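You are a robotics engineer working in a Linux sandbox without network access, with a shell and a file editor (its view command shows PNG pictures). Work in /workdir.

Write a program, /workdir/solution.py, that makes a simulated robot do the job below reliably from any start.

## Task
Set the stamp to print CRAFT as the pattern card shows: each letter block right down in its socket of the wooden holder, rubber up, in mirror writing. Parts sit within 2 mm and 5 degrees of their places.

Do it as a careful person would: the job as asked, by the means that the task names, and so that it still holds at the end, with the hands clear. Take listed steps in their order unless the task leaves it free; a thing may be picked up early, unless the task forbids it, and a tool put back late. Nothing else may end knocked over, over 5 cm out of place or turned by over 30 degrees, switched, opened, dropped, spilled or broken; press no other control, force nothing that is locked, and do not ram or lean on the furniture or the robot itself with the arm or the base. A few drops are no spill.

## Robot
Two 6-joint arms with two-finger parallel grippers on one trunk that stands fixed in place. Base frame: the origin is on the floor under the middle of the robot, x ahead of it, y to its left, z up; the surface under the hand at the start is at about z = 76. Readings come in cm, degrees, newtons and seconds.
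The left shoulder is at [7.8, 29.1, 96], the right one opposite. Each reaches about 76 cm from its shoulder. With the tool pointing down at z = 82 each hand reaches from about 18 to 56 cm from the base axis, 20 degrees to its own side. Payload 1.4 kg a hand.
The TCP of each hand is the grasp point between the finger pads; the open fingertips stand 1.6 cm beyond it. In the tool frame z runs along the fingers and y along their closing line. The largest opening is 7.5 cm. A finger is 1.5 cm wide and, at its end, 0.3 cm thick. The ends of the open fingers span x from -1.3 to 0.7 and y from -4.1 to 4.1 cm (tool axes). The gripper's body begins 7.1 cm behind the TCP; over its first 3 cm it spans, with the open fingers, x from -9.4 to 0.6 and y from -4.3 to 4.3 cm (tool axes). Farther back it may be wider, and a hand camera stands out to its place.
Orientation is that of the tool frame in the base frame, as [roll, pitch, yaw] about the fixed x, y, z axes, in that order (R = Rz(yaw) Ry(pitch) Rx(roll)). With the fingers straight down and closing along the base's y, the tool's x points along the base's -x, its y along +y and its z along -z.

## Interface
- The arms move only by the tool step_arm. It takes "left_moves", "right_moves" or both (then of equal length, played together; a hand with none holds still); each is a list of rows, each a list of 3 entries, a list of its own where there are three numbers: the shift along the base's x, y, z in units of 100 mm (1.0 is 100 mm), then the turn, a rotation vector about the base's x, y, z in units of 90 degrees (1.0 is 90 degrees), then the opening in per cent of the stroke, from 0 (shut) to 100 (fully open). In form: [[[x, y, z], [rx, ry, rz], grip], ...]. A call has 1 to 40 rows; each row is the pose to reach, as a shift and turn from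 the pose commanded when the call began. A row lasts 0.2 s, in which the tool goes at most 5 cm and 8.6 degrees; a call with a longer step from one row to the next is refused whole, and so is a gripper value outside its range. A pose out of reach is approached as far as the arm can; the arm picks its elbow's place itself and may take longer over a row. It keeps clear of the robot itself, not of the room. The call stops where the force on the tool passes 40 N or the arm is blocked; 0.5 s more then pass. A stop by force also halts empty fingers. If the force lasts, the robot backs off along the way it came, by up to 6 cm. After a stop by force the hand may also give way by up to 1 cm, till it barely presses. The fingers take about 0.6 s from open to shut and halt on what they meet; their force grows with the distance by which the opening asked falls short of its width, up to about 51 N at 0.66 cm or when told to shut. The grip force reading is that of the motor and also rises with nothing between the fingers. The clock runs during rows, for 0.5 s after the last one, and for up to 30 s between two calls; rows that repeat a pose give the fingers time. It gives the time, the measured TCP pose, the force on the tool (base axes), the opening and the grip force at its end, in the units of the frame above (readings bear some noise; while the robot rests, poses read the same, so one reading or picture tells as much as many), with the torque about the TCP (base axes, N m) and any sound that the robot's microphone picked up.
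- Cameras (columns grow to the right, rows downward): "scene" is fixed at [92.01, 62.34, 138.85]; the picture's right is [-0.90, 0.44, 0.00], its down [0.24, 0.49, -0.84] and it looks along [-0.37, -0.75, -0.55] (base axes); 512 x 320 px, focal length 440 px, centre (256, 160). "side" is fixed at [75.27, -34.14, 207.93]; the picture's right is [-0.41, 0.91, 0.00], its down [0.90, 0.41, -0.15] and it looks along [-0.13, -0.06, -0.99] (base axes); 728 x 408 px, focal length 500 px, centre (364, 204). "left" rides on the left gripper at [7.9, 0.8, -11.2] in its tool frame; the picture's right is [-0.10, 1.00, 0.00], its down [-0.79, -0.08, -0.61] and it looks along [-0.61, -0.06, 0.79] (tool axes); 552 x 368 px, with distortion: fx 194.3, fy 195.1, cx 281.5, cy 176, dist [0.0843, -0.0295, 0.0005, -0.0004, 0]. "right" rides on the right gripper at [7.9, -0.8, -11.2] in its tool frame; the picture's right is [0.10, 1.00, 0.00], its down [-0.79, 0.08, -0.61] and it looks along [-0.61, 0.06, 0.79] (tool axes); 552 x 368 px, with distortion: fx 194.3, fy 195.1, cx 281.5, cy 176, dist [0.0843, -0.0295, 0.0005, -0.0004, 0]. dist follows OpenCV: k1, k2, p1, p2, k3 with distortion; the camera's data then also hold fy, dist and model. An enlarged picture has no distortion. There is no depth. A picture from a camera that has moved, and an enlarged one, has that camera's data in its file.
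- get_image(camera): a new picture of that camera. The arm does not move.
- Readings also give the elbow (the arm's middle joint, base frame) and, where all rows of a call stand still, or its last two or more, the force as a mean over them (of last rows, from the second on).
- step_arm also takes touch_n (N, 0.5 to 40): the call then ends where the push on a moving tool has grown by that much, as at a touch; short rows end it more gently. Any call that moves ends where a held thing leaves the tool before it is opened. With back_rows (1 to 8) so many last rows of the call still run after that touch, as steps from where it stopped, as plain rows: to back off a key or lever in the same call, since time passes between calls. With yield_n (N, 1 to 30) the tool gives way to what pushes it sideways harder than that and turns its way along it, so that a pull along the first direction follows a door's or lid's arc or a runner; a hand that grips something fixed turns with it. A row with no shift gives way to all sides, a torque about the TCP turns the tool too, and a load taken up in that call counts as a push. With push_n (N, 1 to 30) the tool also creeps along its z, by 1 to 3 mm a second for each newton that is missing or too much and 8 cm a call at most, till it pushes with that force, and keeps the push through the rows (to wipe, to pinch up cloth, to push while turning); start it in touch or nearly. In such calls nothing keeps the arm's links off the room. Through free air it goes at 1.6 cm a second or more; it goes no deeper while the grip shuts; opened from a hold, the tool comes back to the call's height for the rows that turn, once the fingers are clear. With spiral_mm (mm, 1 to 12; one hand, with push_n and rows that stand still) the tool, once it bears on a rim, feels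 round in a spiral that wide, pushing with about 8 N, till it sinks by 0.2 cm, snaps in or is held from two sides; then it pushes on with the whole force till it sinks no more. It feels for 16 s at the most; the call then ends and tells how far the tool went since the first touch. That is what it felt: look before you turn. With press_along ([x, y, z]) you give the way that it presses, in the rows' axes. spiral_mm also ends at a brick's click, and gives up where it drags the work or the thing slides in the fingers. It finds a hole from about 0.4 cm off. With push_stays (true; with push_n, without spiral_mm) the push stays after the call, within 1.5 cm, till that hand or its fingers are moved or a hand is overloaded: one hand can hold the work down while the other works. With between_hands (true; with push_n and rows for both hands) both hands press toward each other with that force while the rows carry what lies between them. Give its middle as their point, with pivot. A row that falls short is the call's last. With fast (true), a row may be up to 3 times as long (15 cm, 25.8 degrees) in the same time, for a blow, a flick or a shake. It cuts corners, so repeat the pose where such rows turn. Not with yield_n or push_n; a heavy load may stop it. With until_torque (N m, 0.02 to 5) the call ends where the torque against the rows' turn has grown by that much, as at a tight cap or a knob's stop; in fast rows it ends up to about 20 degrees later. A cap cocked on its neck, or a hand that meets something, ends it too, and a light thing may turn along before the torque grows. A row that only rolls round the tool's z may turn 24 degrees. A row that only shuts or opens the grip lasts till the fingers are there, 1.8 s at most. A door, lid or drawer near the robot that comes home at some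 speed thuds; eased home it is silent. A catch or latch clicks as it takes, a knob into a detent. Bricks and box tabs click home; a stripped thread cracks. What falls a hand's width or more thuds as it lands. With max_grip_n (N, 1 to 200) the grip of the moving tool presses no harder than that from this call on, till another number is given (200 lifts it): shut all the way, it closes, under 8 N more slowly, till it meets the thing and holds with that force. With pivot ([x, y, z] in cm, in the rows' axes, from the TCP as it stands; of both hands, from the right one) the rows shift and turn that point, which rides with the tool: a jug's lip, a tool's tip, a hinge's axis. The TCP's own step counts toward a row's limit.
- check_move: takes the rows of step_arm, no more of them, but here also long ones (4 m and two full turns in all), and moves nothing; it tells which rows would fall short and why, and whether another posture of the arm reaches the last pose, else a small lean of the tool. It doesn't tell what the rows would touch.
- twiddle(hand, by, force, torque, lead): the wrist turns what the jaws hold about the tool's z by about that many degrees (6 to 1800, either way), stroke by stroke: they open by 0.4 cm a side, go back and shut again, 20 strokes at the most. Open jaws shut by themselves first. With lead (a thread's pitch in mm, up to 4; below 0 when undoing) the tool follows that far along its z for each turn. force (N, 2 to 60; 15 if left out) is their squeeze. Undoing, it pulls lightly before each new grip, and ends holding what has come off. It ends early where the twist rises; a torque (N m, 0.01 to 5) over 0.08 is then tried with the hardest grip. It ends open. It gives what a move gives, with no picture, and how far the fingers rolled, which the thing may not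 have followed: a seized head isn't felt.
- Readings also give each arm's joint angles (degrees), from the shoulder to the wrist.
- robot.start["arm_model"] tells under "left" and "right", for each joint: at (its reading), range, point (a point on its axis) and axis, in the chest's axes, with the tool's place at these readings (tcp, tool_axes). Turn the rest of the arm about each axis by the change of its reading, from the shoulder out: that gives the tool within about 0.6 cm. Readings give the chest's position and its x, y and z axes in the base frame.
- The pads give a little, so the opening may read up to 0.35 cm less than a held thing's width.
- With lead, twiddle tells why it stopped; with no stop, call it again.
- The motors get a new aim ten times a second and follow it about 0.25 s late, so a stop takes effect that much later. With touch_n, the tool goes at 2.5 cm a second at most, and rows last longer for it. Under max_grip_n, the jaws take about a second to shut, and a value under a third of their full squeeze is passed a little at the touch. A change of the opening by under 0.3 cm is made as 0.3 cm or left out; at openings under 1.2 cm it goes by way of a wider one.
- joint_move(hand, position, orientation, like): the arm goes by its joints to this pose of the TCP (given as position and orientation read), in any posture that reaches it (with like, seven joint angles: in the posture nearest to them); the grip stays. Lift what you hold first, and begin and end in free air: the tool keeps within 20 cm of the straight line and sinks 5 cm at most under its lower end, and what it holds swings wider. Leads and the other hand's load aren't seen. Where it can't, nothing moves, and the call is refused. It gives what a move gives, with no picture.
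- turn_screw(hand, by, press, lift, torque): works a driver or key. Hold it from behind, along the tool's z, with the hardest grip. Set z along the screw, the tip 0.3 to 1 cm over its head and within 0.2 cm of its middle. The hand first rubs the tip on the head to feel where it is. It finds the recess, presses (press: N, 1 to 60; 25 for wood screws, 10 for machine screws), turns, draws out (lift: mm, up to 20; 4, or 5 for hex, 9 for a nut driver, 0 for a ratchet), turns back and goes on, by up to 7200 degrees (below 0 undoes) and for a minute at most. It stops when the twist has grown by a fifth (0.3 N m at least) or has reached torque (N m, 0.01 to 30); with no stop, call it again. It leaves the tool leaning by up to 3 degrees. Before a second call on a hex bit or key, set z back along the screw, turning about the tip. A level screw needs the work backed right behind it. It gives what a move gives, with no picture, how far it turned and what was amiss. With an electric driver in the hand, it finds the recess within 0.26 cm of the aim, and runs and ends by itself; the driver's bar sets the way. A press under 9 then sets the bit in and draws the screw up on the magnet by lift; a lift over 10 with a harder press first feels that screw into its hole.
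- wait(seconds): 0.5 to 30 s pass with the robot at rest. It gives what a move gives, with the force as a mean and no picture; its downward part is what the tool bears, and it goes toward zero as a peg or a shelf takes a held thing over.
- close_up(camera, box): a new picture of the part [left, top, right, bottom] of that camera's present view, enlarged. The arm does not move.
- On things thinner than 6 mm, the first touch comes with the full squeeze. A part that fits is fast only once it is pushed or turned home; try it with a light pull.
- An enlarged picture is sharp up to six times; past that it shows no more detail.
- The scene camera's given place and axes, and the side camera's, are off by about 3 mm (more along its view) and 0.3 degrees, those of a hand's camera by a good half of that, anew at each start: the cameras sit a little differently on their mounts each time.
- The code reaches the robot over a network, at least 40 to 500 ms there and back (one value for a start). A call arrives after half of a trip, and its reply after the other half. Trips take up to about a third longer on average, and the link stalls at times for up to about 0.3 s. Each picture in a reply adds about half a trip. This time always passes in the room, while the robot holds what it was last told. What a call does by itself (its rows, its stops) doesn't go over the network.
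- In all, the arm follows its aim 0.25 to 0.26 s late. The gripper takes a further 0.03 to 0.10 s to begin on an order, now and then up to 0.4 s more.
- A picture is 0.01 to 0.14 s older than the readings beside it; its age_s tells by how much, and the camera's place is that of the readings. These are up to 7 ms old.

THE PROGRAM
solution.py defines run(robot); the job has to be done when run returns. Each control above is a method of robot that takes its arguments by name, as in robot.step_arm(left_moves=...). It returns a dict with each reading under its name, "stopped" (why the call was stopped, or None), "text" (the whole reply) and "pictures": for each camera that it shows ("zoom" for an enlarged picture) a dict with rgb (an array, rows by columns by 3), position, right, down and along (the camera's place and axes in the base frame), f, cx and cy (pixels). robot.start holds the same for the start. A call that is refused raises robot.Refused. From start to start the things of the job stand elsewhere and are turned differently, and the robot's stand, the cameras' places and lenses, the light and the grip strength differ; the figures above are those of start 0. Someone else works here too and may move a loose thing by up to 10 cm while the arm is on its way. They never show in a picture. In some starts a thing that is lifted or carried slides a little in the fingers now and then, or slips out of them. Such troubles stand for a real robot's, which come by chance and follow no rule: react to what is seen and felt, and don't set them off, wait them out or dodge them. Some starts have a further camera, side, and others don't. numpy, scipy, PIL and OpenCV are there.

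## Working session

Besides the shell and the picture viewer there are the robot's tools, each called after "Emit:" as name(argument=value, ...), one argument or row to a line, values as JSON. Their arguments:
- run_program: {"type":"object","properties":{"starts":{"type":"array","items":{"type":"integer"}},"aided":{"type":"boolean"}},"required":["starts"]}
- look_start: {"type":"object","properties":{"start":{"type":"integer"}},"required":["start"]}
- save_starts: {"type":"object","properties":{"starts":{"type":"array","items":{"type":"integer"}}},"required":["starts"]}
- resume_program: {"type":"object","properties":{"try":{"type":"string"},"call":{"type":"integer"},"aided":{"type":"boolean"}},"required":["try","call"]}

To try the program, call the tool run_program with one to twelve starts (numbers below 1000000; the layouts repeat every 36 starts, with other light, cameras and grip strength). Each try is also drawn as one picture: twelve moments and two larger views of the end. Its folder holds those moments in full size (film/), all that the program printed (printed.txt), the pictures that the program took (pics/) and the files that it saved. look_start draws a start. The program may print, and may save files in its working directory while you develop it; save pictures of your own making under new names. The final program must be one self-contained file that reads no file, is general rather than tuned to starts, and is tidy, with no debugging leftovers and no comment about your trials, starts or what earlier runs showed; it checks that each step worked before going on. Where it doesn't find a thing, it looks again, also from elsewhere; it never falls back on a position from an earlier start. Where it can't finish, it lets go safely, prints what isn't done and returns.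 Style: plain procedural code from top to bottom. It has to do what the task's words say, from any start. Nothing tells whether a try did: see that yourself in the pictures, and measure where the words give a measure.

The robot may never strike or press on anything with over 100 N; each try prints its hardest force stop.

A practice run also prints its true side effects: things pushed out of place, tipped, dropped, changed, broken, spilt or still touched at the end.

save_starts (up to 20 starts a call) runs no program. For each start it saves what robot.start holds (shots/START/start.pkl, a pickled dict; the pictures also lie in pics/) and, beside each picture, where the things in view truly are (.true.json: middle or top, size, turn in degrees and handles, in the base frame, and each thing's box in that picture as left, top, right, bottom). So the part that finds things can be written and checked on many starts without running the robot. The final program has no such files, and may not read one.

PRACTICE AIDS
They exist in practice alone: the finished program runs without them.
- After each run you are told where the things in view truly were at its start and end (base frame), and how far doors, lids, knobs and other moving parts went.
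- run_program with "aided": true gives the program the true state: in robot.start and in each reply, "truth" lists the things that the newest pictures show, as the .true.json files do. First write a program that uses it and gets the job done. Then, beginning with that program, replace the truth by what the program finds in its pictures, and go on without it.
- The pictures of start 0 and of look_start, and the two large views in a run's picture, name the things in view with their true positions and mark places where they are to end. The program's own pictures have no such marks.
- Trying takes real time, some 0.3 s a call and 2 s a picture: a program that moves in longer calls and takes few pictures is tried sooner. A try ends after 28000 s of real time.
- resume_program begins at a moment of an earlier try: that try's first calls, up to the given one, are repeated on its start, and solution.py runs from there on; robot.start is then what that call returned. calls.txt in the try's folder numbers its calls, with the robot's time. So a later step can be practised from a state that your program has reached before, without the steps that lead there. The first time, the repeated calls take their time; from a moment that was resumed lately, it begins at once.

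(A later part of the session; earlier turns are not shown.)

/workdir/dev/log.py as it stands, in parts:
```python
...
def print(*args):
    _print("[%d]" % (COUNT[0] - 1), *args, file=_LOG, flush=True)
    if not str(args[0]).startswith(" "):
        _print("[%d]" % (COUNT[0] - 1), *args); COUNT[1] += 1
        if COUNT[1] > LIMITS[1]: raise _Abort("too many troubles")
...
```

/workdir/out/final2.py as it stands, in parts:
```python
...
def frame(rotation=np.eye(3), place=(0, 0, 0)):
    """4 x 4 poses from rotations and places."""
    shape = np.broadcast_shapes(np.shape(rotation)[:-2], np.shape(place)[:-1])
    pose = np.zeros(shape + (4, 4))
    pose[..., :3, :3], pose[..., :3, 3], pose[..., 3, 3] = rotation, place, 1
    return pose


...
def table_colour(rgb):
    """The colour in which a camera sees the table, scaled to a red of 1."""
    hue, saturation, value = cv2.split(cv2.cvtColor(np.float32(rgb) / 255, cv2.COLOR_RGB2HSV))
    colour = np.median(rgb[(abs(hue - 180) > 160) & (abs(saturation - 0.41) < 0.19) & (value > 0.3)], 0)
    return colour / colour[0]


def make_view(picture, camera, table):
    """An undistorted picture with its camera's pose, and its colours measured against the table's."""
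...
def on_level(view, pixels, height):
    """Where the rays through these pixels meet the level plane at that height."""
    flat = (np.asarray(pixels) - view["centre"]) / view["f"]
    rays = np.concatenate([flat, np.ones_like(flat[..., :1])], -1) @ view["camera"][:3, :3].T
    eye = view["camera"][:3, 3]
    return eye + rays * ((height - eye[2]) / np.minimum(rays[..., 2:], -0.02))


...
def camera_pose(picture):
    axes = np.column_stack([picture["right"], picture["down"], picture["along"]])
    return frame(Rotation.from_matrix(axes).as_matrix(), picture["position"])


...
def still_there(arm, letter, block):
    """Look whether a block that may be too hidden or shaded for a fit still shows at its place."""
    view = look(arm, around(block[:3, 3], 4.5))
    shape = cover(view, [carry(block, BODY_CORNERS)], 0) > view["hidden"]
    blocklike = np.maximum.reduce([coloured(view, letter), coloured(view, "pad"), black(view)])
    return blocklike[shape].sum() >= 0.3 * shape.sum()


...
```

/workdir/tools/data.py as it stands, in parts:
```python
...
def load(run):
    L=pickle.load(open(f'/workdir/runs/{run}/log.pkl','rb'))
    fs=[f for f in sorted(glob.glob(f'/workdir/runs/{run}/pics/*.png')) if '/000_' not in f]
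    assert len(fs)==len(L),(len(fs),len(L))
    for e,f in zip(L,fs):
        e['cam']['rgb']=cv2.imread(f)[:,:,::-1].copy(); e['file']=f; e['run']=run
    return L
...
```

View /workdir/out/m7210.png

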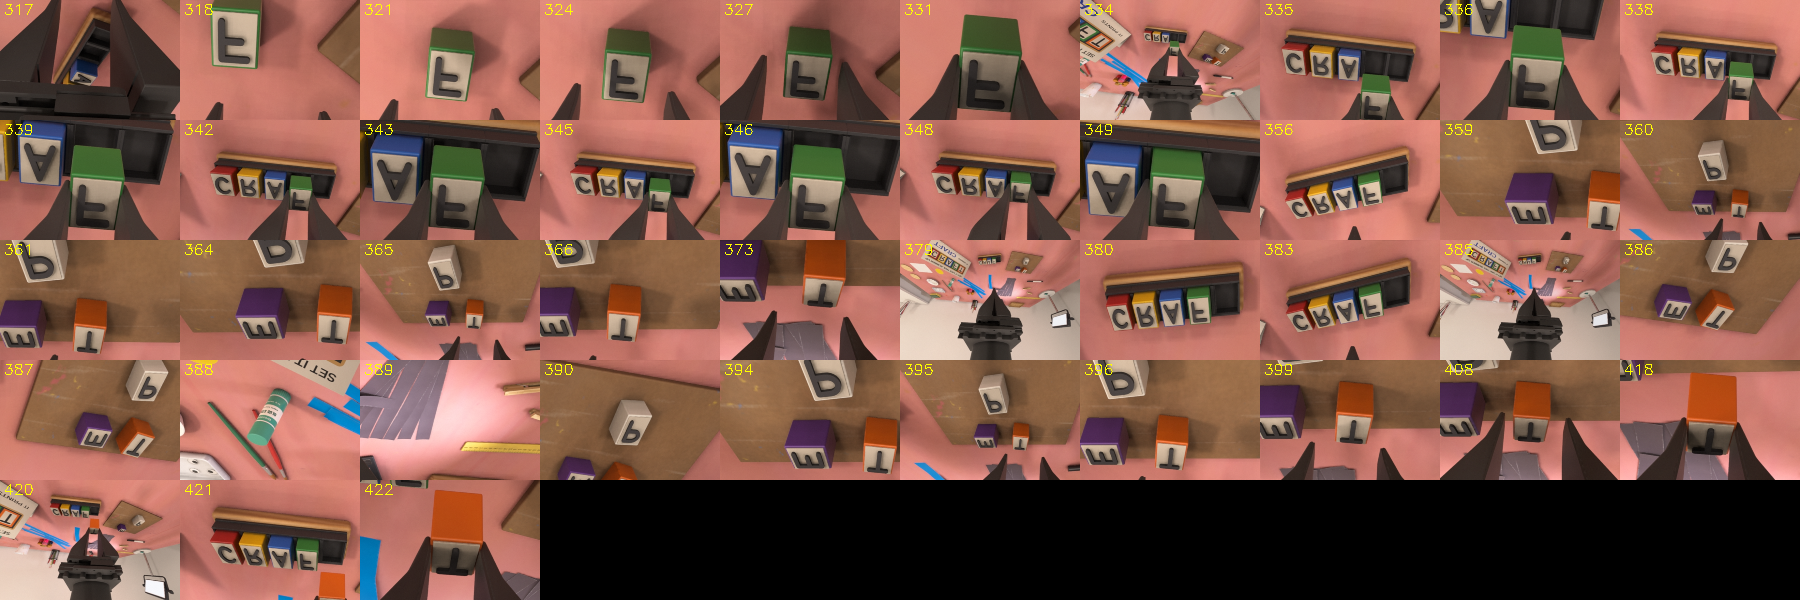

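View /workdir/out/m7231.png

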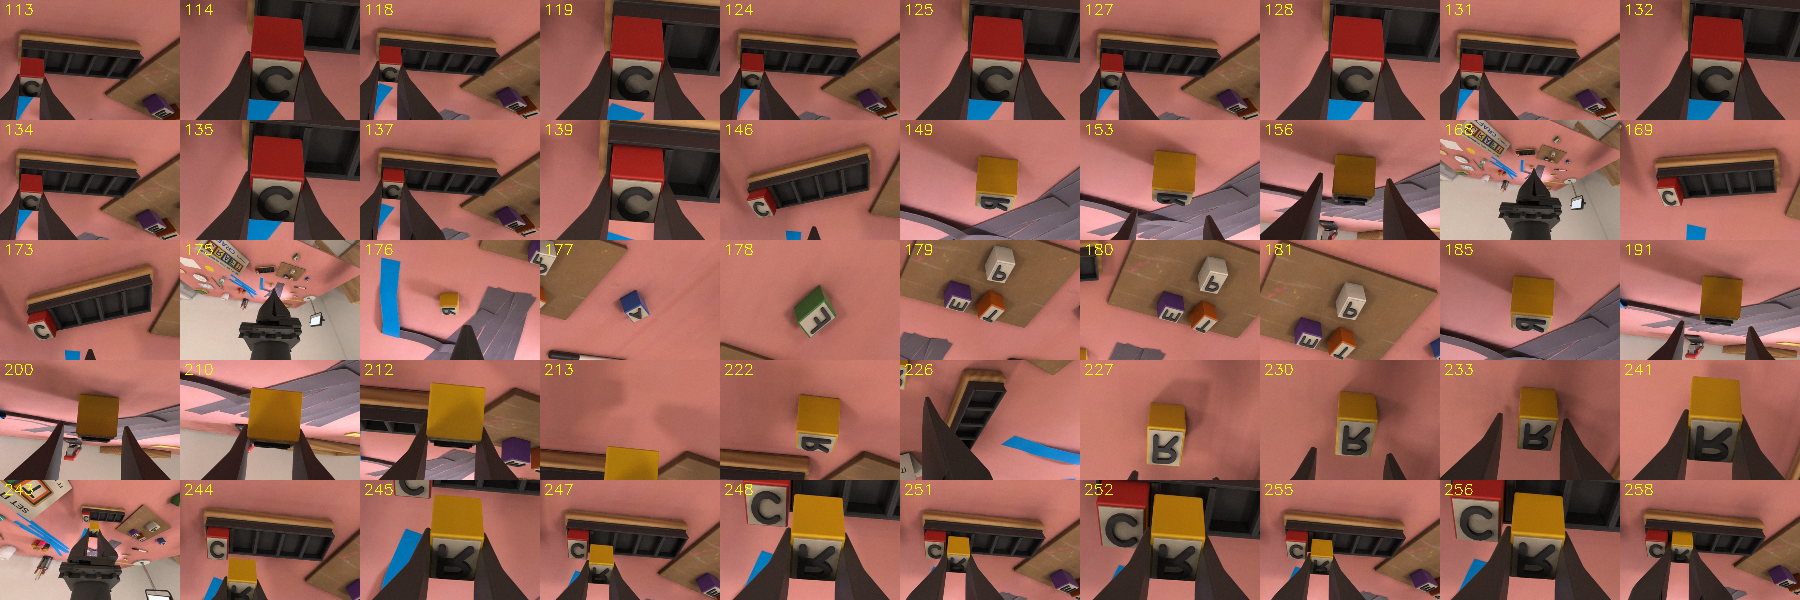

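Emit:
run_program(
  starts=[7202,7205,7208,7211,7214,7217,7220,7223,7226,7229,7232,7235],
)

```text
start 7202: the program ran to its end; ended at 593 s after 346 calls; force stops 0; side effects: none; picture: runs/028_start7202/film.png
truly, at the start (base frame, cm): stamp holder middle [38.7, -12.2, 77.5], turned -85.0 degrees; red letter block middle [31.3, -0.9, 78.3], turned 162.0 degrees; yellow letter block middle [49.2, -17.8, 77.5], turned 172.0 degrees; blue letter block middle [56.4, 14.2, 77.5], turned -53.0 degrees; green letter block middle [36.4, 13.3, 78.3], turned 169.0 degrees; orange letter block middle [42.0, 10.0, 78.3], turned -106.0 degrees; white letter block middle [35.6, 8.4, 78.3], turned -92.0 degrees; purple letter block middle [41.1, 5.1, 78.3], turned -8.0 degrees; letter board middle [38.6, 8.0, 76.4], turned -98.0 degrees; stamp pattern card middle [39.8, -38.7, 81.5], turned -95.0 degrees; pen cap middle [53.1, 20.9, 76.6], turned -172.0 degrees; felt pen middle [52.2, 26.3, 76.6], turned -172.0 degrees; folded paper strip middle [62.5, -12.9, 76.4], its own corners [[51.8, -15.5, 76.0], [67.1, -13.6, 76.2], [70.3, -10.3, 76.3], [51.7, -12.7, 76.1]], 94% lying open; peg's sprung half middle [62.6, 23.7, 77.1], turned to -0.0 degrees (shut 0.0, open 14.0); clothes peg middle [62.4, 24.3, 76.4], turned -70.0 degrees; paper strip middle [66.9, 8.5, 76.1], its own corners [[81.3, 11.4, 76.1], [52.0, 7.9, 76.1], [52.4, 5.3, 76.3], [81.9, 8.8, 76.0]], 100% lying open
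truly, at the end (base frame, cm): stamp holder middle [38.3, -13.3, 77.5], turned -85.0 degrees; red letter block middle [38.8, -18.7, 79.5], turned -85.0 degrees; yellow letter block middle [38.5, -16.0, 79.5], turned -85.0 degrees; blue letter block middle [38.3, -13.3, 79.5], turned -85.0 degrees; green letter block middle [38.0, -10.6, 79.5], turned -85.0 degrees; orange letter block middle [37.8, -7.8, 79.5], turned -85.0 degrees; stamp pattern card middle [39.8, -38.7, 81.5], turned -95.0 degrees; felt pen middle [52.2, 26.3, 76.6], turned -172.0 degrees; white letter block middle [35.6, 8.4, 78.3], turned -92.0 degrees; glue cap middle [61.8, -46.7, 83.4], turned -90.0 degrees; pen cap middle [53.1, 20.9, 76.6], turned -172.0 degrees; letter board middle [38.6, 8.0, 76.4], turned -98.0 degrees; paper circle middle [55.3, -54.6, 76.0], its own corners [[53.4, -52.7, 76.0], [53.4, -56.5, 76.0], [57.2, -56.5, 76.0], [57.2, -52.7, 76.0]], 100% lying open; glue stick middle [61.8, -46.7, 80.3], turned -90.0 degrees; purple letter block middle [41.1, 5.1, 78.3], turned -8.0 degrees; glue stick knob middle [61.8, -46.7, 76.6], turned to -0.0 degrees (shut 0.0, open 360.0)
truly, parts that move: peg's sprung half turns from 0 (shut) to 14 (open) degrees: -0 at the start, -0 to -0 on the way, -0 at the end; glue stick knob turns from 0 (shut) to 360 (open) degrees: -0 at the start, -0 to -0 on the way, -0 at the end
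The stamp is set to print CRAFT.

start 7205: the program ran to its end; ended at 713 s after 448 calls; force stops 0; side effects: none; picture: runs/028_start7205/film.png
truly, at the start (base frame, cm): stamp holder middle [45.5, -12.2, 77.5], turned -105.0 degrees; red letter block middle [41.9, 4.9, 78.3], turned 62.0 degrees; yellow letter block middle [63.9, 0.4, 77.5], turned 65.0 degrees; blue letter block middle [60.6, 17.8, 77.5], turned -111.0 degrees; green letter block middle [40.1, 26.4, 77.5], turned 146.0 degrees; orange letter block middle [46.5, 13.6, 78.3], turned -100.0 degrees; stamp pattern card middle [47.0, -34.7, 81.5], turned -109.0 degrees; white letter block middle [40.4, 11.4, 78.3], turned -86.0 degrees; purple letter block middle [46.2, 8.7, 78.3], turned -2.0 degrees; letter board middle [43.4, 11.3, 76.4], turned -92.0 degrees; felt pen middle [56.2, 29.9, 76.6], turned -169.0 degrees; pen cap middle [57.2, 24.6, 76.6], turned -169.0 degrees; folded paper strip middle [68.0, -8.8, 76.4], its own corners [[57.4, -11.8, 76.0], [72.6, -9.4, 76.2], [75.6, -5.9, 76.3], [57.2, -9.1, 76.1]], 94% lying open
truly, at the end (base frame, cm): stamp holder middle [44.8, -13.5, 77.5], turned -104.0 degrees; red letter block middle [43.5, -18.8, 79.5], turned -104.0 degrees; yellow letter block middle [44.2, -16.1, 79.5], turned -104.0 degrees; blue letter block middle [44.8, -13.5, 79.5], turned -104.0 degrees; green letter block middle [45.5, -10.9, 79.5], turned -104.0 degrees; orange letter block middle [46.1, -8.1, 79.5], turned -104.0 degrees; stamp pattern card middle [47.0, -34.7, 81.5], turned -109.0 degrees; white letter block middle [40.4, 11.4, 78.3], turned -86.0 degrees; felt pen middle [56.2, 29.9, 76.6], turned -169.0 degrees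; letter board middle [43.4, 11.3, 76.4], turned -92.0 degrees; pen cap middle [57.2, 24.6, 76.6], turned -169.0 degrees; purple letter block middle [46.2, 8.7, 78.3], turned -2.0 degrees; paper circle middle [62.3, -50.8, 76.0], its own corners [[60.4, -49.0, 76.0], [60.5, -52.8, 76.0], [64.3, -52.7, 76.0], [64.2, -48.9, 76.0]], 100% lying open; glue cap middle [68.6, -42.6, 83.4], turned -88.0 degrees
truly, parts that move: glue stick knob turns from 0 (shut) to 360 (open) degrees: -0 at the start, -0 to -0 on the way, -0 at the end; peg's sprung half turns from 0 (shut) to 14 (open) degrees: -0 at the start, -0 to -0 on the way, -0 at the end; peg's sprung half turns from 0 (shut) to 14 (open) degrees: -0 at the start, -0 to -0 on the way, -0 at the end; peg's sprung half turns from 0 (shut) to 14 (open) degrees: -0 at the start, -0 to -0 on the way, -0 at the end
The stamp is set to print CRAFT.

start 7208: the program ran to its end; ended at 666 s after 400 calls; force stops 0; side effects: none; picture: runs/028_start7208/film.png
truly, at the start (base frame, cm): stamp holder middle [44.8, -7.7, 77.5], turned -77.0 degrees; red letter block middle [45.4, 5.7, 78.3], turned -49.0 degrees; yellow letter block middle [54.3, 4.8, 77.5], turned -10.0 degrees; blue letter block middle [52.5, 27.5, 77.5], turned 144.0 degrees; green letter block middle [32.5, 20.5, 77.5], turned 53.0 degrees; orange letter block middle [48.2, 16.9, 78.3], turned -100.0 degrees; stamp pattern card middle [45.7, -28.2, 81.5], turned -125.0 degrees; white letter block middle [42.0, 14.7, 78.3], turned -86.0 degrees; purple letter block middle [47.8, 12.0, 78.3], turned -2.0 degrees; letter board middle [45.0, 14.6, 76.4], turned -92.0 degrees; felt pen middle [58.6, 33.4, 76.6], turned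 -174.0 degrees; folded paper strip middle [67.5, -6.1, 76.4], its own corners [[56.7, -8.3, 76.0], [72.0, -6.9, 76.2], [75.4, -3.7, 76.3], [56.7, -5.6, 76.1]], 94% lying open; pen cap middle [59.2, 28.0, 76.6], turned -174.0 degrees
truly, at the end (base frame, cm): stamp holder middle [44.5, -8.6, 77.5], turned -76.0 degrees; red letter block middle [45.8, -14.0, 79.5], turned -76.0 degrees; yellow letter block middle [45.2, -11.3, 79.5], turned -76.0 degrees; blue letter block middle [44.5, -8.7, 79.5], turned -76.0 degrees; green letter block middle [43.9, -6.0, 79.5], turned -76.0 degrees; orange letter block middle [43.2, -3.3, 79.5], turned -76.0 degrees; stamp pattern card middle [45.7, -28.2, 81.5], turned -125.0 degrees; white letter block middle [42.0, 14.7, 78.3], turned -86.0 degrees; letter board middle [45.0, 14.6, 76.4], turned -92.0 degrees; purple letter block middle [47.8, 12.0, 78.3], turned -2.0 degrees; felt pen middle [58.6, 33.4, 76.6], turned -174.0 degrees; paper circle middle [58.9, -47.5, 76.0], its own corners [[57.1, -45.6, 76.0], [56.9, -49.4, 76.0], [60.7, -49.5, 76.0], [60.9, -45.7, 76.0]], 100% lying open; pen cap middle [59.2, 28.0, 76.6], turned -174.0 degrees; glue cap middle [65.7, -39.8, 83.4], turned -92.0 degrees; glue stick middle [65.7, -39.8, 80.3], turned -92.0 degrees
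truly, parts that move: peg's sprung half turns from 0 (shut) to 14 (open) degrees: -0 at the start, -0 to -0 on the way, -0 at the end
The stamp is set to print CRAFT.

start 7211: the program ran to its end; ended at 674 s after 427 calls; force stops 0; side effects: none; picture: runs/028_start7211/film.png
truly, at the start (base frame, cm): stamp holder middle [51.5, -14.8, 77.5], turned -50.0 degrees; red letter block middle [46.9, -1.0, 78.3], turned -117.0 degrees; yellow letter block middle [58.6, 1.1, 77.9], turned -116.0 degrees; blue letter block middle [60.9, 17.2, 77.5], turned -134.0 degrees; green letter block middle [37.0, -4.2, 77.5], turned 24.0 degrees; orange letter block middle [53.1, 10.8, 78.3], turned -94.0 degrees; felt pen middle [61.3, 28.4, 76.6], turned -164.0 degrees; stamp pattern card middle [59.3, -34.2, 81.5], turned -78.0 degrees; white letter block middle [47.2, 8.0, 78.3], turned -80.0 degrees; purple letter block middle [53.3, 5.9, 78.3], turned 4.0 degrees; pen cap middle [62.8, 23.2, 76.6], turned -164.0 degrees
truly, at the end (base frame, cm): stamp holder middle [51.8, -15.6, 77.5], turned -49.0 degrees; red letter block middle [55.4, -19.7, 79.5], turned -49.0 degrees; yellow letter block middle [53.6, -17.7, 79.5], turned -49.0 degrees; blue letter block middle [51.8, -15.6, 79.5], turned -49.0 degrees; green letter block middle [50.0, -13.6, 79.5], turned -49.0 degrees; orange letter block middle [48.1, -11.5, 79.5], turned -49.0 degrees; stamp pattern card middle [59.3, -34.2, 81.5], turned -78.0 degrees; white letter block middle [47.2, 8.0, 78.3], turned -80.0 degrees; felt pen middle [61.3, 28.4, 76.6], turned -164.0 degrees
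truly, parts that move: peg's sprung half turns from 0 (shut) to 14 (open) degrees: -0 at the start, -0 to -0 on the way, -0 at the end
The stamp is set to print CRAFT.

start 7214: the program ran to its end; ended at 654 s after 413 calls; force stops 0; side effects: none; picture: runs/028_start7214/film.png
truly, at the start (base frame, cm): stamp holder middle [42.2, -16.7, 77.5], turned -89.0 degrees; red letter block middle [39.3, -6.1, 77.1], turned 47.0 degrees; yellow letter block middle [45.4, -2.7, 78.3], turned 19.0 degrees; blue letter block middle [53.6, 6.9, 77.5], turned 27.0 degrees; green letter block middle [41.2, 14.6, 78.3], turned 68.0 degrees; orange letter block middle [46.8, 8.0, 78.3], turned -102.0 degrees; stamp pattern card middle [44.1, -36.4, 81.5], turned -95.0 degrees; white letter block middle [40.6, 6.1, 78.3], turned -88.0 degrees; purple letter block middle [46.3, 3.2, 78.3], turned -4.0 degrees; letter board middle [43.6, 5.9, 76.4], turned -94.0 degrees; felt pen middle [56.8, 25.1, 76.6], turned -171.0 degrees; folded paper strip middle [67.5, -14.0, 76.4], its own corners [[56.8, -16.7, 76.0], [72.0, -14.6, 76.2], [75.2, -11.3, 76.3], [56.7, -13.9, 76.1]], 94% lying open; pen cap middle [57.7, 19.8, 76.6], turned -171.0 degrees
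truly, at the end (base frame, cm): stamp holder middle [41.6, -17.7, 77.5], turned -89.0 degrees; red letter block middle [41.6, -23.2, 79.5], turned -89.0 degrees; yellow letter block middle [41.6, -20.4, 79.5], turned -89.0 degrees; blue letter block middle [41.5, -17.7, 79.5], turned -89.0 degrees; green letter block middle [41.5, -15.0, 79.5], turned -89.0 degrees; orange letter block middle [41.5, -12.2, 79.5], turned -89.0 degrees; stamp pattern card middle [44.1, -36.4, 81.5], turned -95.0 degrees; felt pen middle [56.8, 25.1, 76.6], turned -171.0 degrees; white letter block middle [40.6, 6.1, 78.3], turned -88.0 degrees; letter board middle [43.6, 5.9, 76.4], turned -94.0 degrees; pen cap middle [57.7, 19.8, 76.6], turned -171.0 degrees
truly, parts that move: glue stick knob turns from 0 (shut) to 360 (open) degrees: -0 at the start, -0 to -0 on the way, -0 at the end; peg's sprung half turns from 0 (shut) to 14 (open) degrees: -0 at the start, -0 to -0 on the way, -0 at the end
The stamp is set to print CRAFT.

start 7217: the program ran to its end; ended at 591 s after 386 calls; force stops 0; side effects: none; picture: runs/028_start7217/film.png
truly, at the start (base frame, cm): stamp holder middle [52.2, -6.5, 77.5], turned -104.0 degrees; red letter block middle [41.8, 2.5, 77.5], turned 155.0 degrees; yellow letter block middle [50.7, 5.6, 78.3], turned -65.0 degrees; blue letter block middle [53.7, 22.8, 78.3], turned -81.0 degrees; green letter block middle [37.5, 22.0, 77.5], turned -104.0 degrees; orange letter block middle [54.2, 18.0, 78.3], turned -93.0 degrees; white letter block middle [48.4, 15.1, 78.3], turned -79.0 degrees; purple letter block middle [54.5, 13.1, 78.3], turned 5.0 degrees; letter board middle [51.3, 15.3, 76.4], turned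 -85.0 degrees; stamp pattern card middle [58.2, -30.7, 81.5], turned -67.0 degrees; felt pen middle [63.7, 35.8, 76.6], turned -169.0 degrees
truly, at the end (base frame, cm): stamp holder middle [52.0, -7.3, 77.5], turned -102.0 degrees; red letter block middle [50.8, -12.6, 79.5], turned -102.0 degrees; yellow letter block middle [51.4, -10.0, 79.5], turned -102.0 degrees; blue letter block middle [52.0, -7.3, 79.5], turned -102.0 degrees; green letter block middle [52.6, -4.6, 79.5], turned -102.0 degrees; orange letter block middle [53.1, -1.9, 79.5], turned -103.0 degrees; stamp pattern card middle [58.2, -30.7, 81.5], turned -67.0 degrees; white letter block middle [48.4, 15.1, 78.3], turned -79.0 degrees; letter board middle [51.3, 15.3, 76.4], turned -85.0 degrees; purple letter block middle [54.5, 13.1, 78.3], turned 5.0 degrees; felt pen middle [63.7, 35.8, 76.6], turned -169.0 degrees
truly, parts that move: glue stick knob turns from 0 (shut) to 360 (open) degrees: -0 at the start, -0 to -0 on the way, -0 at the end; peg's sprung half turns from 0 (shut) to 14 (open) degrees: -0 at the start, -0 to -0 on the way, -0 at the end
The stamp is set to print CRAFT.

start 7220: the program ran to its end; ended at 665 s after 416 calls; force stops 0; side effects: none; picture: runs/028_start7220/film.png
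truly, at the start (base frame, cm): stamp holder middle [43.4, -9.5, 77.5], turned -112.0 degrees; red letter block middle [37.1, 7.1, 78.3], turned 143.0 degrees; yellow letter block middle [60.4, -3.7, 77.5], turned -139.0 degrees; blue letter block middle [63.0, 19.4, 77.5], turned -68.0 degrees; green letter block middle [45.0, 20.3, 78.3], turned 96.0 degrees; orange letter block middle [46.3, 14.1, 78.3], turned -108.0 degrees; white letter block middle [39.9, 12.8, 78.3], turned -94.0 degrees; stamp pattern card middle [34.8, -33.8, 81.5], turned -124.0 degrees; purple letter block middle [45.3, 9.3, 78.3], turned -10.0 degrees; letter board middle [42.9, 12.3, 76.4], turned -100.0 degrees; pen cap middle [57.9, 23.3, 76.6], turned -178.0 degrees; felt pen middle [57.7, 28.7, 76.6], turned -178.0 degrees; folded paper strip middle [63.6, -11.4, 76.4], its own corners [[52.7, -12.8, 76.0], [68.1, -12.6, 76.2], [71.6, -9.6, 76.3], [52.9, -10.1, 76.1]], 94% lying open; glue cap middle [59.3, -44.9, 83.4], turned -97.0 degrees; paper strip middle [66.0, -28.1, 76.1], its own corners [[76.6, -17.5, 76.1], [54.0, -36.8, 76.1], [55.5, -38.8, 76.1], [78.2, -19.4, 76.1]], 100% lying open
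truly, at the end (base frame, cm): stamp holder middle [42.7, -10.7, 77.5], turned -111.0 degrees; red letter block middle [40.8, -15.8, 79.5], turned -111.0 degrees; yellow letter block middle [41.7, -13.3, 79.5], turned -111.0 degrees; blue letter block middle [42.7, -10.7, 79.5], turned -111.0 degrees; green letter block middle [43.7, -8.1, 79.5], turned -111.0 degrees; orange letter block middle [44.6, -5.5, 79.5], turned -111.0 degrees; stamp pattern card middle [34.8, -33.8, 81.5], turned -124.0 degrees; white letter block middle [39.9, 12.8, 78.3], turned -94.0 degrees; paper circle middle [51.9, -52.1, 76.0], its own corners [[50.2, -50.0, 76.0], [49.8, -53.7, 76.0], [53.6, -54.2, 76.0], [54.0, -50.4, 76.0]], 100% lying open; glue cap middle [59.3, -44.9, 83.4], turned -97.0 degrees; letter board middle [42.9, 12.3, 76.4], turned -100.0 degrees; glue stick middle [59.3, -44.9, 80.3], turned -97.0 degrees; felt pen middle [57.7, 28.7, 76.6], turned -178.0 degrees; purple letter block middle [45.3, 9.3, 78.3], turned -10.0 degrees; glue stick knob middle [59.3, -44.9, 76.6], turned to -0.0 degrees (shut 0.0, open 360.0); paper slip middle [49.5, -63.9, 76.0], its own corners [[46.1, -58.5, 76.0], [45.6, -68.9, 76.0], [52.9, -69.3, 76.0], [53.4, -58.8, 76.0]], 100% lying open
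truly, parts that move: glue stick knob turns from 0 (shut) to 360 (open) degrees: -0 at the start, -0 to -0 on the way, -0 at the end; peg's sprung half turns from 0 (shut) to 14 (open) degrees: -0 at the start, -0 to -0 on the way, -0 at the end; peg's sprung half turns from 0 (shut) to 14 (open) degrees: -0 at the start, -0 to -0 on the way, -0 at the end; peg's sprung half turns from 0 (shut) to 14 (open) degrees: -0 at the start, -0 to -0 on the way, -0 at the end
The stamp is set to print CRAFT.

start 7223: the program ran to its end; ended at 666 s after 374 calls; force stops 0; side effects: none; picture: runs/028_start7223/film.png
truly, at the start (base frame, cm): stamp holder middle [41.4, -17.7, 77.5], turned -92.0 degrees; red letter block middle [33.0, -3.9, 77.5], turned 57.0 degrees; yellow letter block middle [53.4, -11.2, 77.5], turned 91.0 degrees; blue letter block middle [51.8, 11.2, 78.3], turned -168.0 degrees; green letter block middle [35.8, 14.2, 77.5], turned -18.0 degrees; orange letter block middle [49.7, 5.1, 78.3], turned -104.0 degrees; stamp pattern card middle [41.0, -40.9, 81.5], turned -74.0 degrees; purple letter block middle [49.0, 0.3, 78.3], turned -6.0 degrees; white letter block middle [43.4, 3.3, 78.3], turned -90.0 degrees; letter board middle [46.4, 3.0, 76.4], turned -96.0 degrees; folded paper strip middle [67.7, -18.8, 76.4], its own corners [[56.9, -20.5, 76.0], [72.2, -19.9, 76.2], [75.7, -16.9, 76.3], [57.0, -17.7, 76.1]], 94% lying open; glue cap middle [64.1, -52.4, 83.4], turned -96.0 degrees; felt pen middle [60.9, 21.1, 76.6], turned -177.0 degrees; paper strip middle [70.5, -35.5, 76.1], its own corners [[80.8, -24.6, 76.1], [58.6, -44.5, 76.1], [60.2, -46.4, 76.1], [82.4, -26.5, 76.1]], 100% lying open; glue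 stick middle [64.1, -52.4, 80.3], turned -96.0 degrees
truly, at the end (base frame, cm): stamp holder middle [40.6, -18.8, 77.5], turned -91.0 degrees; red letter block middle [40.6, -24.2, 79.5], turned -91.0 degrees; yellow letter block middle [40.6, -21.5, 79.5], turned -91.0 degrees; blue letter block middle [40.7, -18.7, 79.5], turned -91.0 degrees; green letter block middle [40.6, -16.0, 79.5], turned -91.0 degrees; orange letter block middle [40.7, -13.3, 79.5], turned -90.0 degrees; stamp pattern card middle [41.0, -40.9, 81.5], turned -74.0 degrees; glue cap middle [64.1, -52.4, 83.4], turned -96.0 degrees
truly, parts that move: peg's sprung half turns from 0 (shut) to 14 (open) degrees: -0 at the start, -0 to -0 on the way, -0 at the end
The stamp is set to print CRAFT.

start 7226: the program ran to its end; ended at 714 s after 398 calls; force stops 0; side effects: none; picture: runs/028_start7226/film.png
truly, at the start (base frame, cm): stamp holder middle [49.2, -23.3, 77.5], turned -60.0 degrees; red letter block middle [36.3, -10.6, 77.5], turned -107.0 degrees; yellow letter block middle [63.8, -14.2, 77.5], turned 131.0 degrees; blue letter block middle [56.1, 2.0, 77.1], turned 99.0 degrees; green letter block middle [40.9, 6.8, 78.3], turned 42.0 degrees; orange letter block middle [49.8, 0.1, 78.3], turned -98.0 degrees; stamp pattern card middle [44.6, -48.0, 81.5], turned -142.0 degrees; white letter block middle [43.7, -2.3, 78.3], turned -84.0 degrees; purple letter block middle [49.6, -4.8, 78.3], turned 0.0 degrees; letter board middle [46.7, -2.3, 76.4], turned -90.0 degrees; felt pen middle [59.6, 16.6, 76.6], turned -171.0 degrees
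truly, at the end (base frame, cm): stamp holder middle [49.3, -24.1, 77.5], turned -60.0 degrees; red letter block middle [52.1, -28.8, 79.5], turned -60.0 degrees; yellow letter block middle [50.7, -26.5, 79.5], turned -60.0 degrees; blue letter block middle [49.3, -24.1, 79.5], turned -60.0 degrees; green letter block middle [48.0, -21.7, 79.5], turned -59.0 degrees; orange letter block middle [46.6, -19.3, 79.5], turned -61.0 degrees; stamp pattern card middle [44.6, -48.0, 81.5], turned -142.0 degrees
truly, parts that move: peg's sprung half turns from 0 (shut) to 14 (open) degrees: -0 at the start, -0 to -0 on the way, -0 at the end
The stamp is set to print CRAFT.

start 7229: the program ran to its end; ended at 568 s after 391 calls; force stops 0; side effects: none; picture: runs/028_start7229/film.png
truly, at the start (base frame, cm): stamp holder middle [47.5, -18.6, 77.5], turned -103.0 degrees; red letter block middle [32.8, 1.4, 77.5], turned 163.0 degrees; yellow letter block middle [50.0, -5.9, 78.3], turned -139.0 degrees; blue letter block middle [52.4, 17.3, 77.5], turned 96.0 degrees; green letter block middle [38.9, 15.1, 77.9], turned 17.0 degrees; orange letter block middle [47.7, 5.6, 78.3], turned -100.0 degrees; stamp pattern card middle [44.9, -40.7, 81.5], turned -115.0 degrees; white letter block middle [41.5, 3.5, 78.3], turned -86.0 degrees; purple letter block middle [47.2, 0.7, 78.3], turned -2.0 degrees; letter board middle [44.5, 3.4, 76.4], turned -92.0 degrees; folded paper strip middle [67.0, -17.3, 76.4], its own corners [[56.2, -19.6, 76.0], [71.5, -18.2, 76.2], [74.8, -15.0, 76.3], [56.2, -16.8, 76.1]], 94% lying open; felt pen middle [58.1, 22.2, 76.6], turned -174.0 degrees
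truly, at the end (base frame, cm): stamp holder middle [47.1, -19.2, 77.5], turned -103.0 degrees; red letter block middle [45.9, -24.5, 79.5], turned -103.0 degrees; yellow letter block middle [46.5, -21.9, 79.5], turned -103.0 degrees; blue letter block middle [47.1, -19.2, 79.5], turned -103.0 degrees; green letter block middle [47.8, -16.5, 79.5], turned -103.0 degrees; orange letter block middle [48.4, -13.8, 79.5], turned -103.0 degrees; stamp pattern card middle [44.9, -40.7, 81.5], turned -115.0 degrees; felt pen middle [58.1, 22.2, 76.6], turned -174.0 degrees; white letter block middle [41.5, 3.5, 78.3], turned -86.0 degrees
truly, parts that move: peg's sprung half turns from 0 (shut) to 14 (open) degrees: -0 at the start, -0 to -0 on the way, -0 at the end
The stamp is set to print CRAFT.

start 7232: the program ran to its end; ended at 822 s after 430 calls; force stops 0; side effects: none; picture: runs/028_start7232/film.png
truly, at the start (base frame, cm): stamp holder middle [43.3, -13.5, 77.5], turned -91.0 degrees; red letter block middle [37.4, -1.1, 78.0], turned 134.0 degrees; yellow letter block middle [45.7, 0.0, 78.3], turned 99.0 degrees; blue letter block middle [60.6, 16.6, 77.5], turned 129.0 degrees; green letter block middle [39.9, 21.8, 77.5], turned 124.0 degrees; orange letter block middle [47.8, 10.6, 78.3], turned -97.0 degrees; white letter block middle [41.7, 8.1, 78.3], turned -83.0 degrees; stamp pattern card middle [46.8, -37.1, 81.5], turned -102.0 degrees; purple letter block middle [47.7, 5.7, 78.3], turned 1.0 degrees; letter board middle [44.7, 8.1, 76.4], turned -89.0 degrees; felt pen middle [55.9, 28.5, 76.6], turned -168.0 degrees; pen cap middle [57.0, 23.3, 76.6], turned -168.0 degrees; folded paper strip middle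 [68.7, -9.9, 76.4], its own corners [[58.3, -13.2, 76.0], [73.3, -10.3, 76.2], [76.3, -6.7, 76.3], [58.0, -10.5, 76.1]], 94% lying open
truly, at the end (base frame, cm): stamp holder middle [42.8, -14.4, 77.5], turned -90.0 degrees; red letter block middle [42.7, -19.9, 79.5], turned -90.0 degrees; yellow letter block middle [42.8, -17.2, 79.5], turned -90.0 degrees; blue letter block middle [42.8, -14.4, 79.5], turned -90.0 degrees; green letter block middle [42.8, -11.7, 79.5], turned -90.0 degrees; orange letter block middle [42.8, -8.9, 79.5], turned -90.0 degrees; stamp pattern card middle [46.8, -37.1, 81.5], turned -102.0 degrees; felt pen middle [55.9, 28.5, 76.6], turned -168.0 degrees; white letter block middle [41.7, 8.1, 78.3], turned -83.0 degrees; pen cap middle [57.0, 23.3, 76.6], turned -168.0 degrees; letter board middle [44.7, 8.1, 76.4], turned -89.0 degrees
truly, parts that move: glue stick knob turns from 0 (shut) to 360 (open) degrees: -0 at the start, -0 to -0 on the way, -0 at the end; peg's sprung half turns from 0 (shut) to 14 (open) degrees: -0 at the start, -0 to -0 on the way, -0 at the end
The stamp is set to print CRAFT.

start 7235: the program ran to its end; ended at 613 s after 343 calls; force stops 0; side effects: none; picture: runs/028_start7235/film.png
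truly, at the start (base frame, cm): stamp holder middle [50.2, -27.0, 77.5], turned -103.0 degrees; red letter block middle [34.3, -12.0, 77.5], turned -91.0 degrees; yellow letter block middle [60.8, -16.1, 77.5], turned -173.0 degrees; blue letter block middle [61.6, 0.3, 77.5], turned -31.0 degrees; green letter block middle [36.1, 9.8, 77.5], turned -81.0 degrees; orange letter block middle [51.4, -2.5, 78.3], turned -100.0 degrees; white letter block middle [45.2, -4.7, 78.3], turned -86.0 degrees; purple letter block middle [51.0, -7.4, 78.3], turned -2.0 degrees; letter board middle [48.2, -4.8, 76.4], turned -92.0 degrees; stamp pattern card middle [49.7, -49.9, 81.5], turned -72.0 degrees
truly, at the end (base frame, cm): stamp holder middle [49.9, -27.8, 77.5], turned -102.0 degrees; red letter block middle [48.8, -33.1, 79.5], turned -102.0 degrees; yellow letter block middle [49.3, -30.4, 79.5], turned -102.0 degrees; blue letter block middle [49.9, -27.7, 79.5], turned -102.0 degrees; green letter block middle [50.4, -25.1, 79.5], turned -102.0 degrees; orange letter block middle [51.0, -22.4, 79.5], turned -102.0 degrees; stamp pattern card middle [49.7, -49.9, 81.5], turned -72.0 degrees
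truly, parts that move: peg's sprung half turns from 0 (shut) to 14 (open) degrees: -0 at the start, -0 to -0 on the way, -0 at the end
The stamp is set to print CRAFT.
```

```bash
cd /workdir && cmp solution.py out/final2.py && python3 - <<'E'
import numpy as np, cv2, json
D={7201:"49.9 -20.8 -115 47.6 -25.8 48.7 -23.3 49.9 -20.8 51.1 -18.4 52.2 -15.9",
7204:"35.6 -20.7 -100 34.6 -26.1 35.1 -23.4 35.6 -20.7 36.1 -18.0 36.5 -15.3",
7207:"45.5 -6.7 -86 45.9 -12.2 45.6 -9.5 45.5 -6.7 45.3 -4.0 45.0 -1.3",
7210:"43.6 -14.9 -69 45.5 -20.1 44.5 -17.5 43.6 -14.9 42.6 -12.4 41.6 -9.8",
7213:"50.2 -9.7 -91 50.1 -15.2 50.1 -12.4 50.2 -9.7 50.3 -6.9 50.3 -4.2",
7216:"49.8 -22.8 -81 50.6 -28.2 50.2 -25.5 49.8 -22.8 49.4 -20.1 48.9 -17.4",
7219:"45.9 -19.7 -89 46.1 -25.2 46.0 -22.4 46.0 -19.7 45.8 -17.0 45.8 -14.2",
7222:"40.7 -23.8 -88 40.8 -29.2 40.7 -26.5 40.6 -23.8 40.6 -21.1 40.5 -18.3",
7225:"34.2 -19.4 -91 34.1 -24.9 34.1 -22.1 34.2 -19.4 34.2 -16.7 34.2 -13.9",
7228:"39.4 -14.4 -90 39.4 -19.9 39.4 -17.2 39.4 -14.5 39.4 -11.7 39.3 -8.9",
7231:"53.0 -16.2 -67 55.1 -21.2 54.0 -18.7 53.0 -16.1 51.9 -13.7 50.8 -11.1",
7234:"51.6 -19.8 -100 50.6 -25.2 51.1 -22.5 51.6 -19.8 52.1 -17.1 52.6 -14.4",
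7202:"38.3 -13.3 -85 38.8 -18.7 38.5 -16.0 38.3 -13.3 38.0 -10.6 37.8 -7.8",
7205:"44.8 -13.5 -104 43.5 -18.8 44.2 -16.1 44.8 -13.5 45.5 -10.9 46.1 -8.1",
7208:"44.5 -8.6 -76 45.8 -14.0 45.2 -11.3 44.5 -8.7 43.9 -6.0 43.2 -3.3",
7211:"51.8 -15.6 -49 55.4 -19.7 53.6 -17.7 51.8 -15.6 50.0 -13.6 48.1 -11.5",
7214:"41.6 -17.7 -89 41.6 -23.2 41.6 -20.4 41.5 -17.7 41.5 -15.0 41.5 -12.2",
7217:"52.0 -7.3 -102 50.8 -12.6 51.4 -10.0 52.0 -7.3 52.6 -4.6 53.1 -1.9",
7220:"42.7 -10.7 -111 40.8 -15.8 41.7 -13.3 42.7 -10.7 43.7 -8.1 44.6 -5.5",
7223:"40.6 -18.8 -91 40.6 -24.2 40.6 -21.5 40.7 -18.7 40.6 -16.0 40.7 -13.3",
7226:"49.3 -24.1 -60 52.1 -28.8 50.7 -26.5 49.3 -24.1 48.0 -21.7 46.6 -19.3",
7229:"47.1 -19.2 -103 45.9 -24.5 46.5 -21.9 47.1 -19.2 47.8 -16.5 48.4 -13.8",
7232:"42.8 -14.4 -90 42.7 -19.9 42.8 -17.2 42.8 -14.4 42.8 -11.7 42.8 -8.9",
7235:"49.9 -27.8 -102 48.8 -33.1 49.3 -30.4 49.9 -27.7 50.4 -25.1 51.0 -22.4",
7218:"41.3 -27.5 -98 40.6 -32.9 41.0 -30.2 41.3 -27.5 41.7 -24.8 42.1 -22.0",
7230:"40.3 -24.8 -103 39.1 -30.2 39.7 -27.5 40.3 -24.8 40.8 -22.2 41.5 -19.5"}
w=[]
for s,t in D.items():
    v=np.array(t.split(),float); a=np.radians(v[2]); seats=v[:2]+np.outer(2.74*(2-np.arange(5)),[np.cos(a),np.sin(a)])
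    w.append(np.linalg.norm(v[3:].reshape(5,2)-seats,axis=1).max())
print(len(w),"tries; worst offset from socket, mm:",round(10*max(w),2))
import solution as S
for run,n,letter in [('025_start7218',252,'F'),('025_start7218',255,'F'),('025_start7230',198,'A'),('025_start7230',201,'A')]:
    p=json.load(open(f'runs/{run}/pics/{n}_zoom.json')); p['rgb']=cv2.imread(f'runs/{run}/pics/{n}_zoom.png')[:,:,::-1]
    view=S.make_view(p,S.camera_pose(p),S.table_colour(cv2.imread(f'runs/{run}/pics/000_right.png')[:,:,::-1]))
    S.look=lambda arm,points: view
    place=S.on_level(view,np.array(view['hue'].shape[::-1])/2,78)
    print(run,n,S.still_there(None,letter,S.frame(place=place)))
E
rm -rf __pycache__
```

```text
26 tries; worst offset from socket, mm: 1.41
025_start7218 252 True
025_start7218 255 False
025_start7230 198 True
025_start7230 201 False
```

View /workdir/runs/028_start7232/film.png

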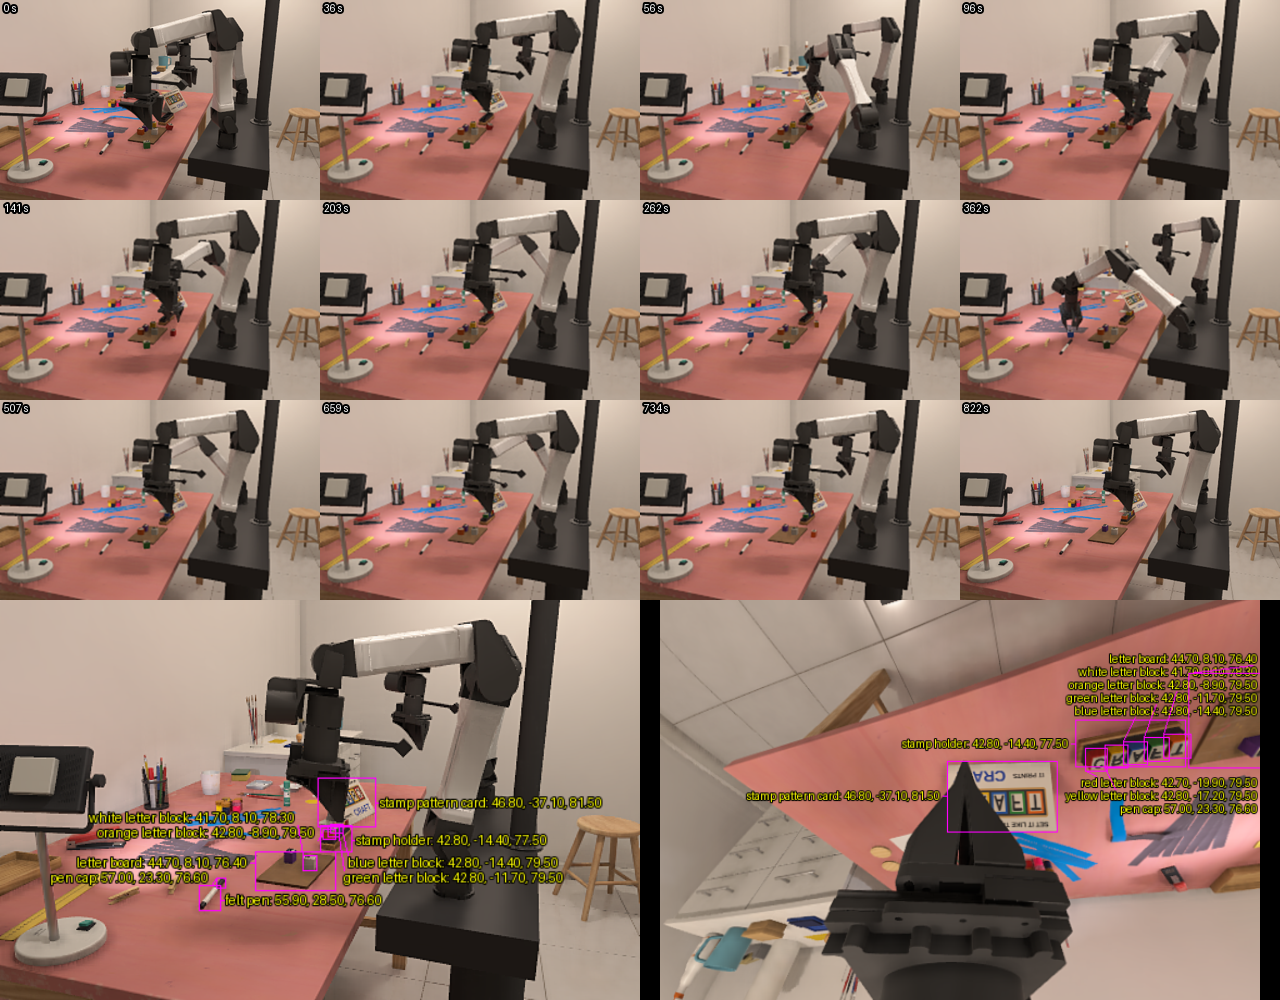

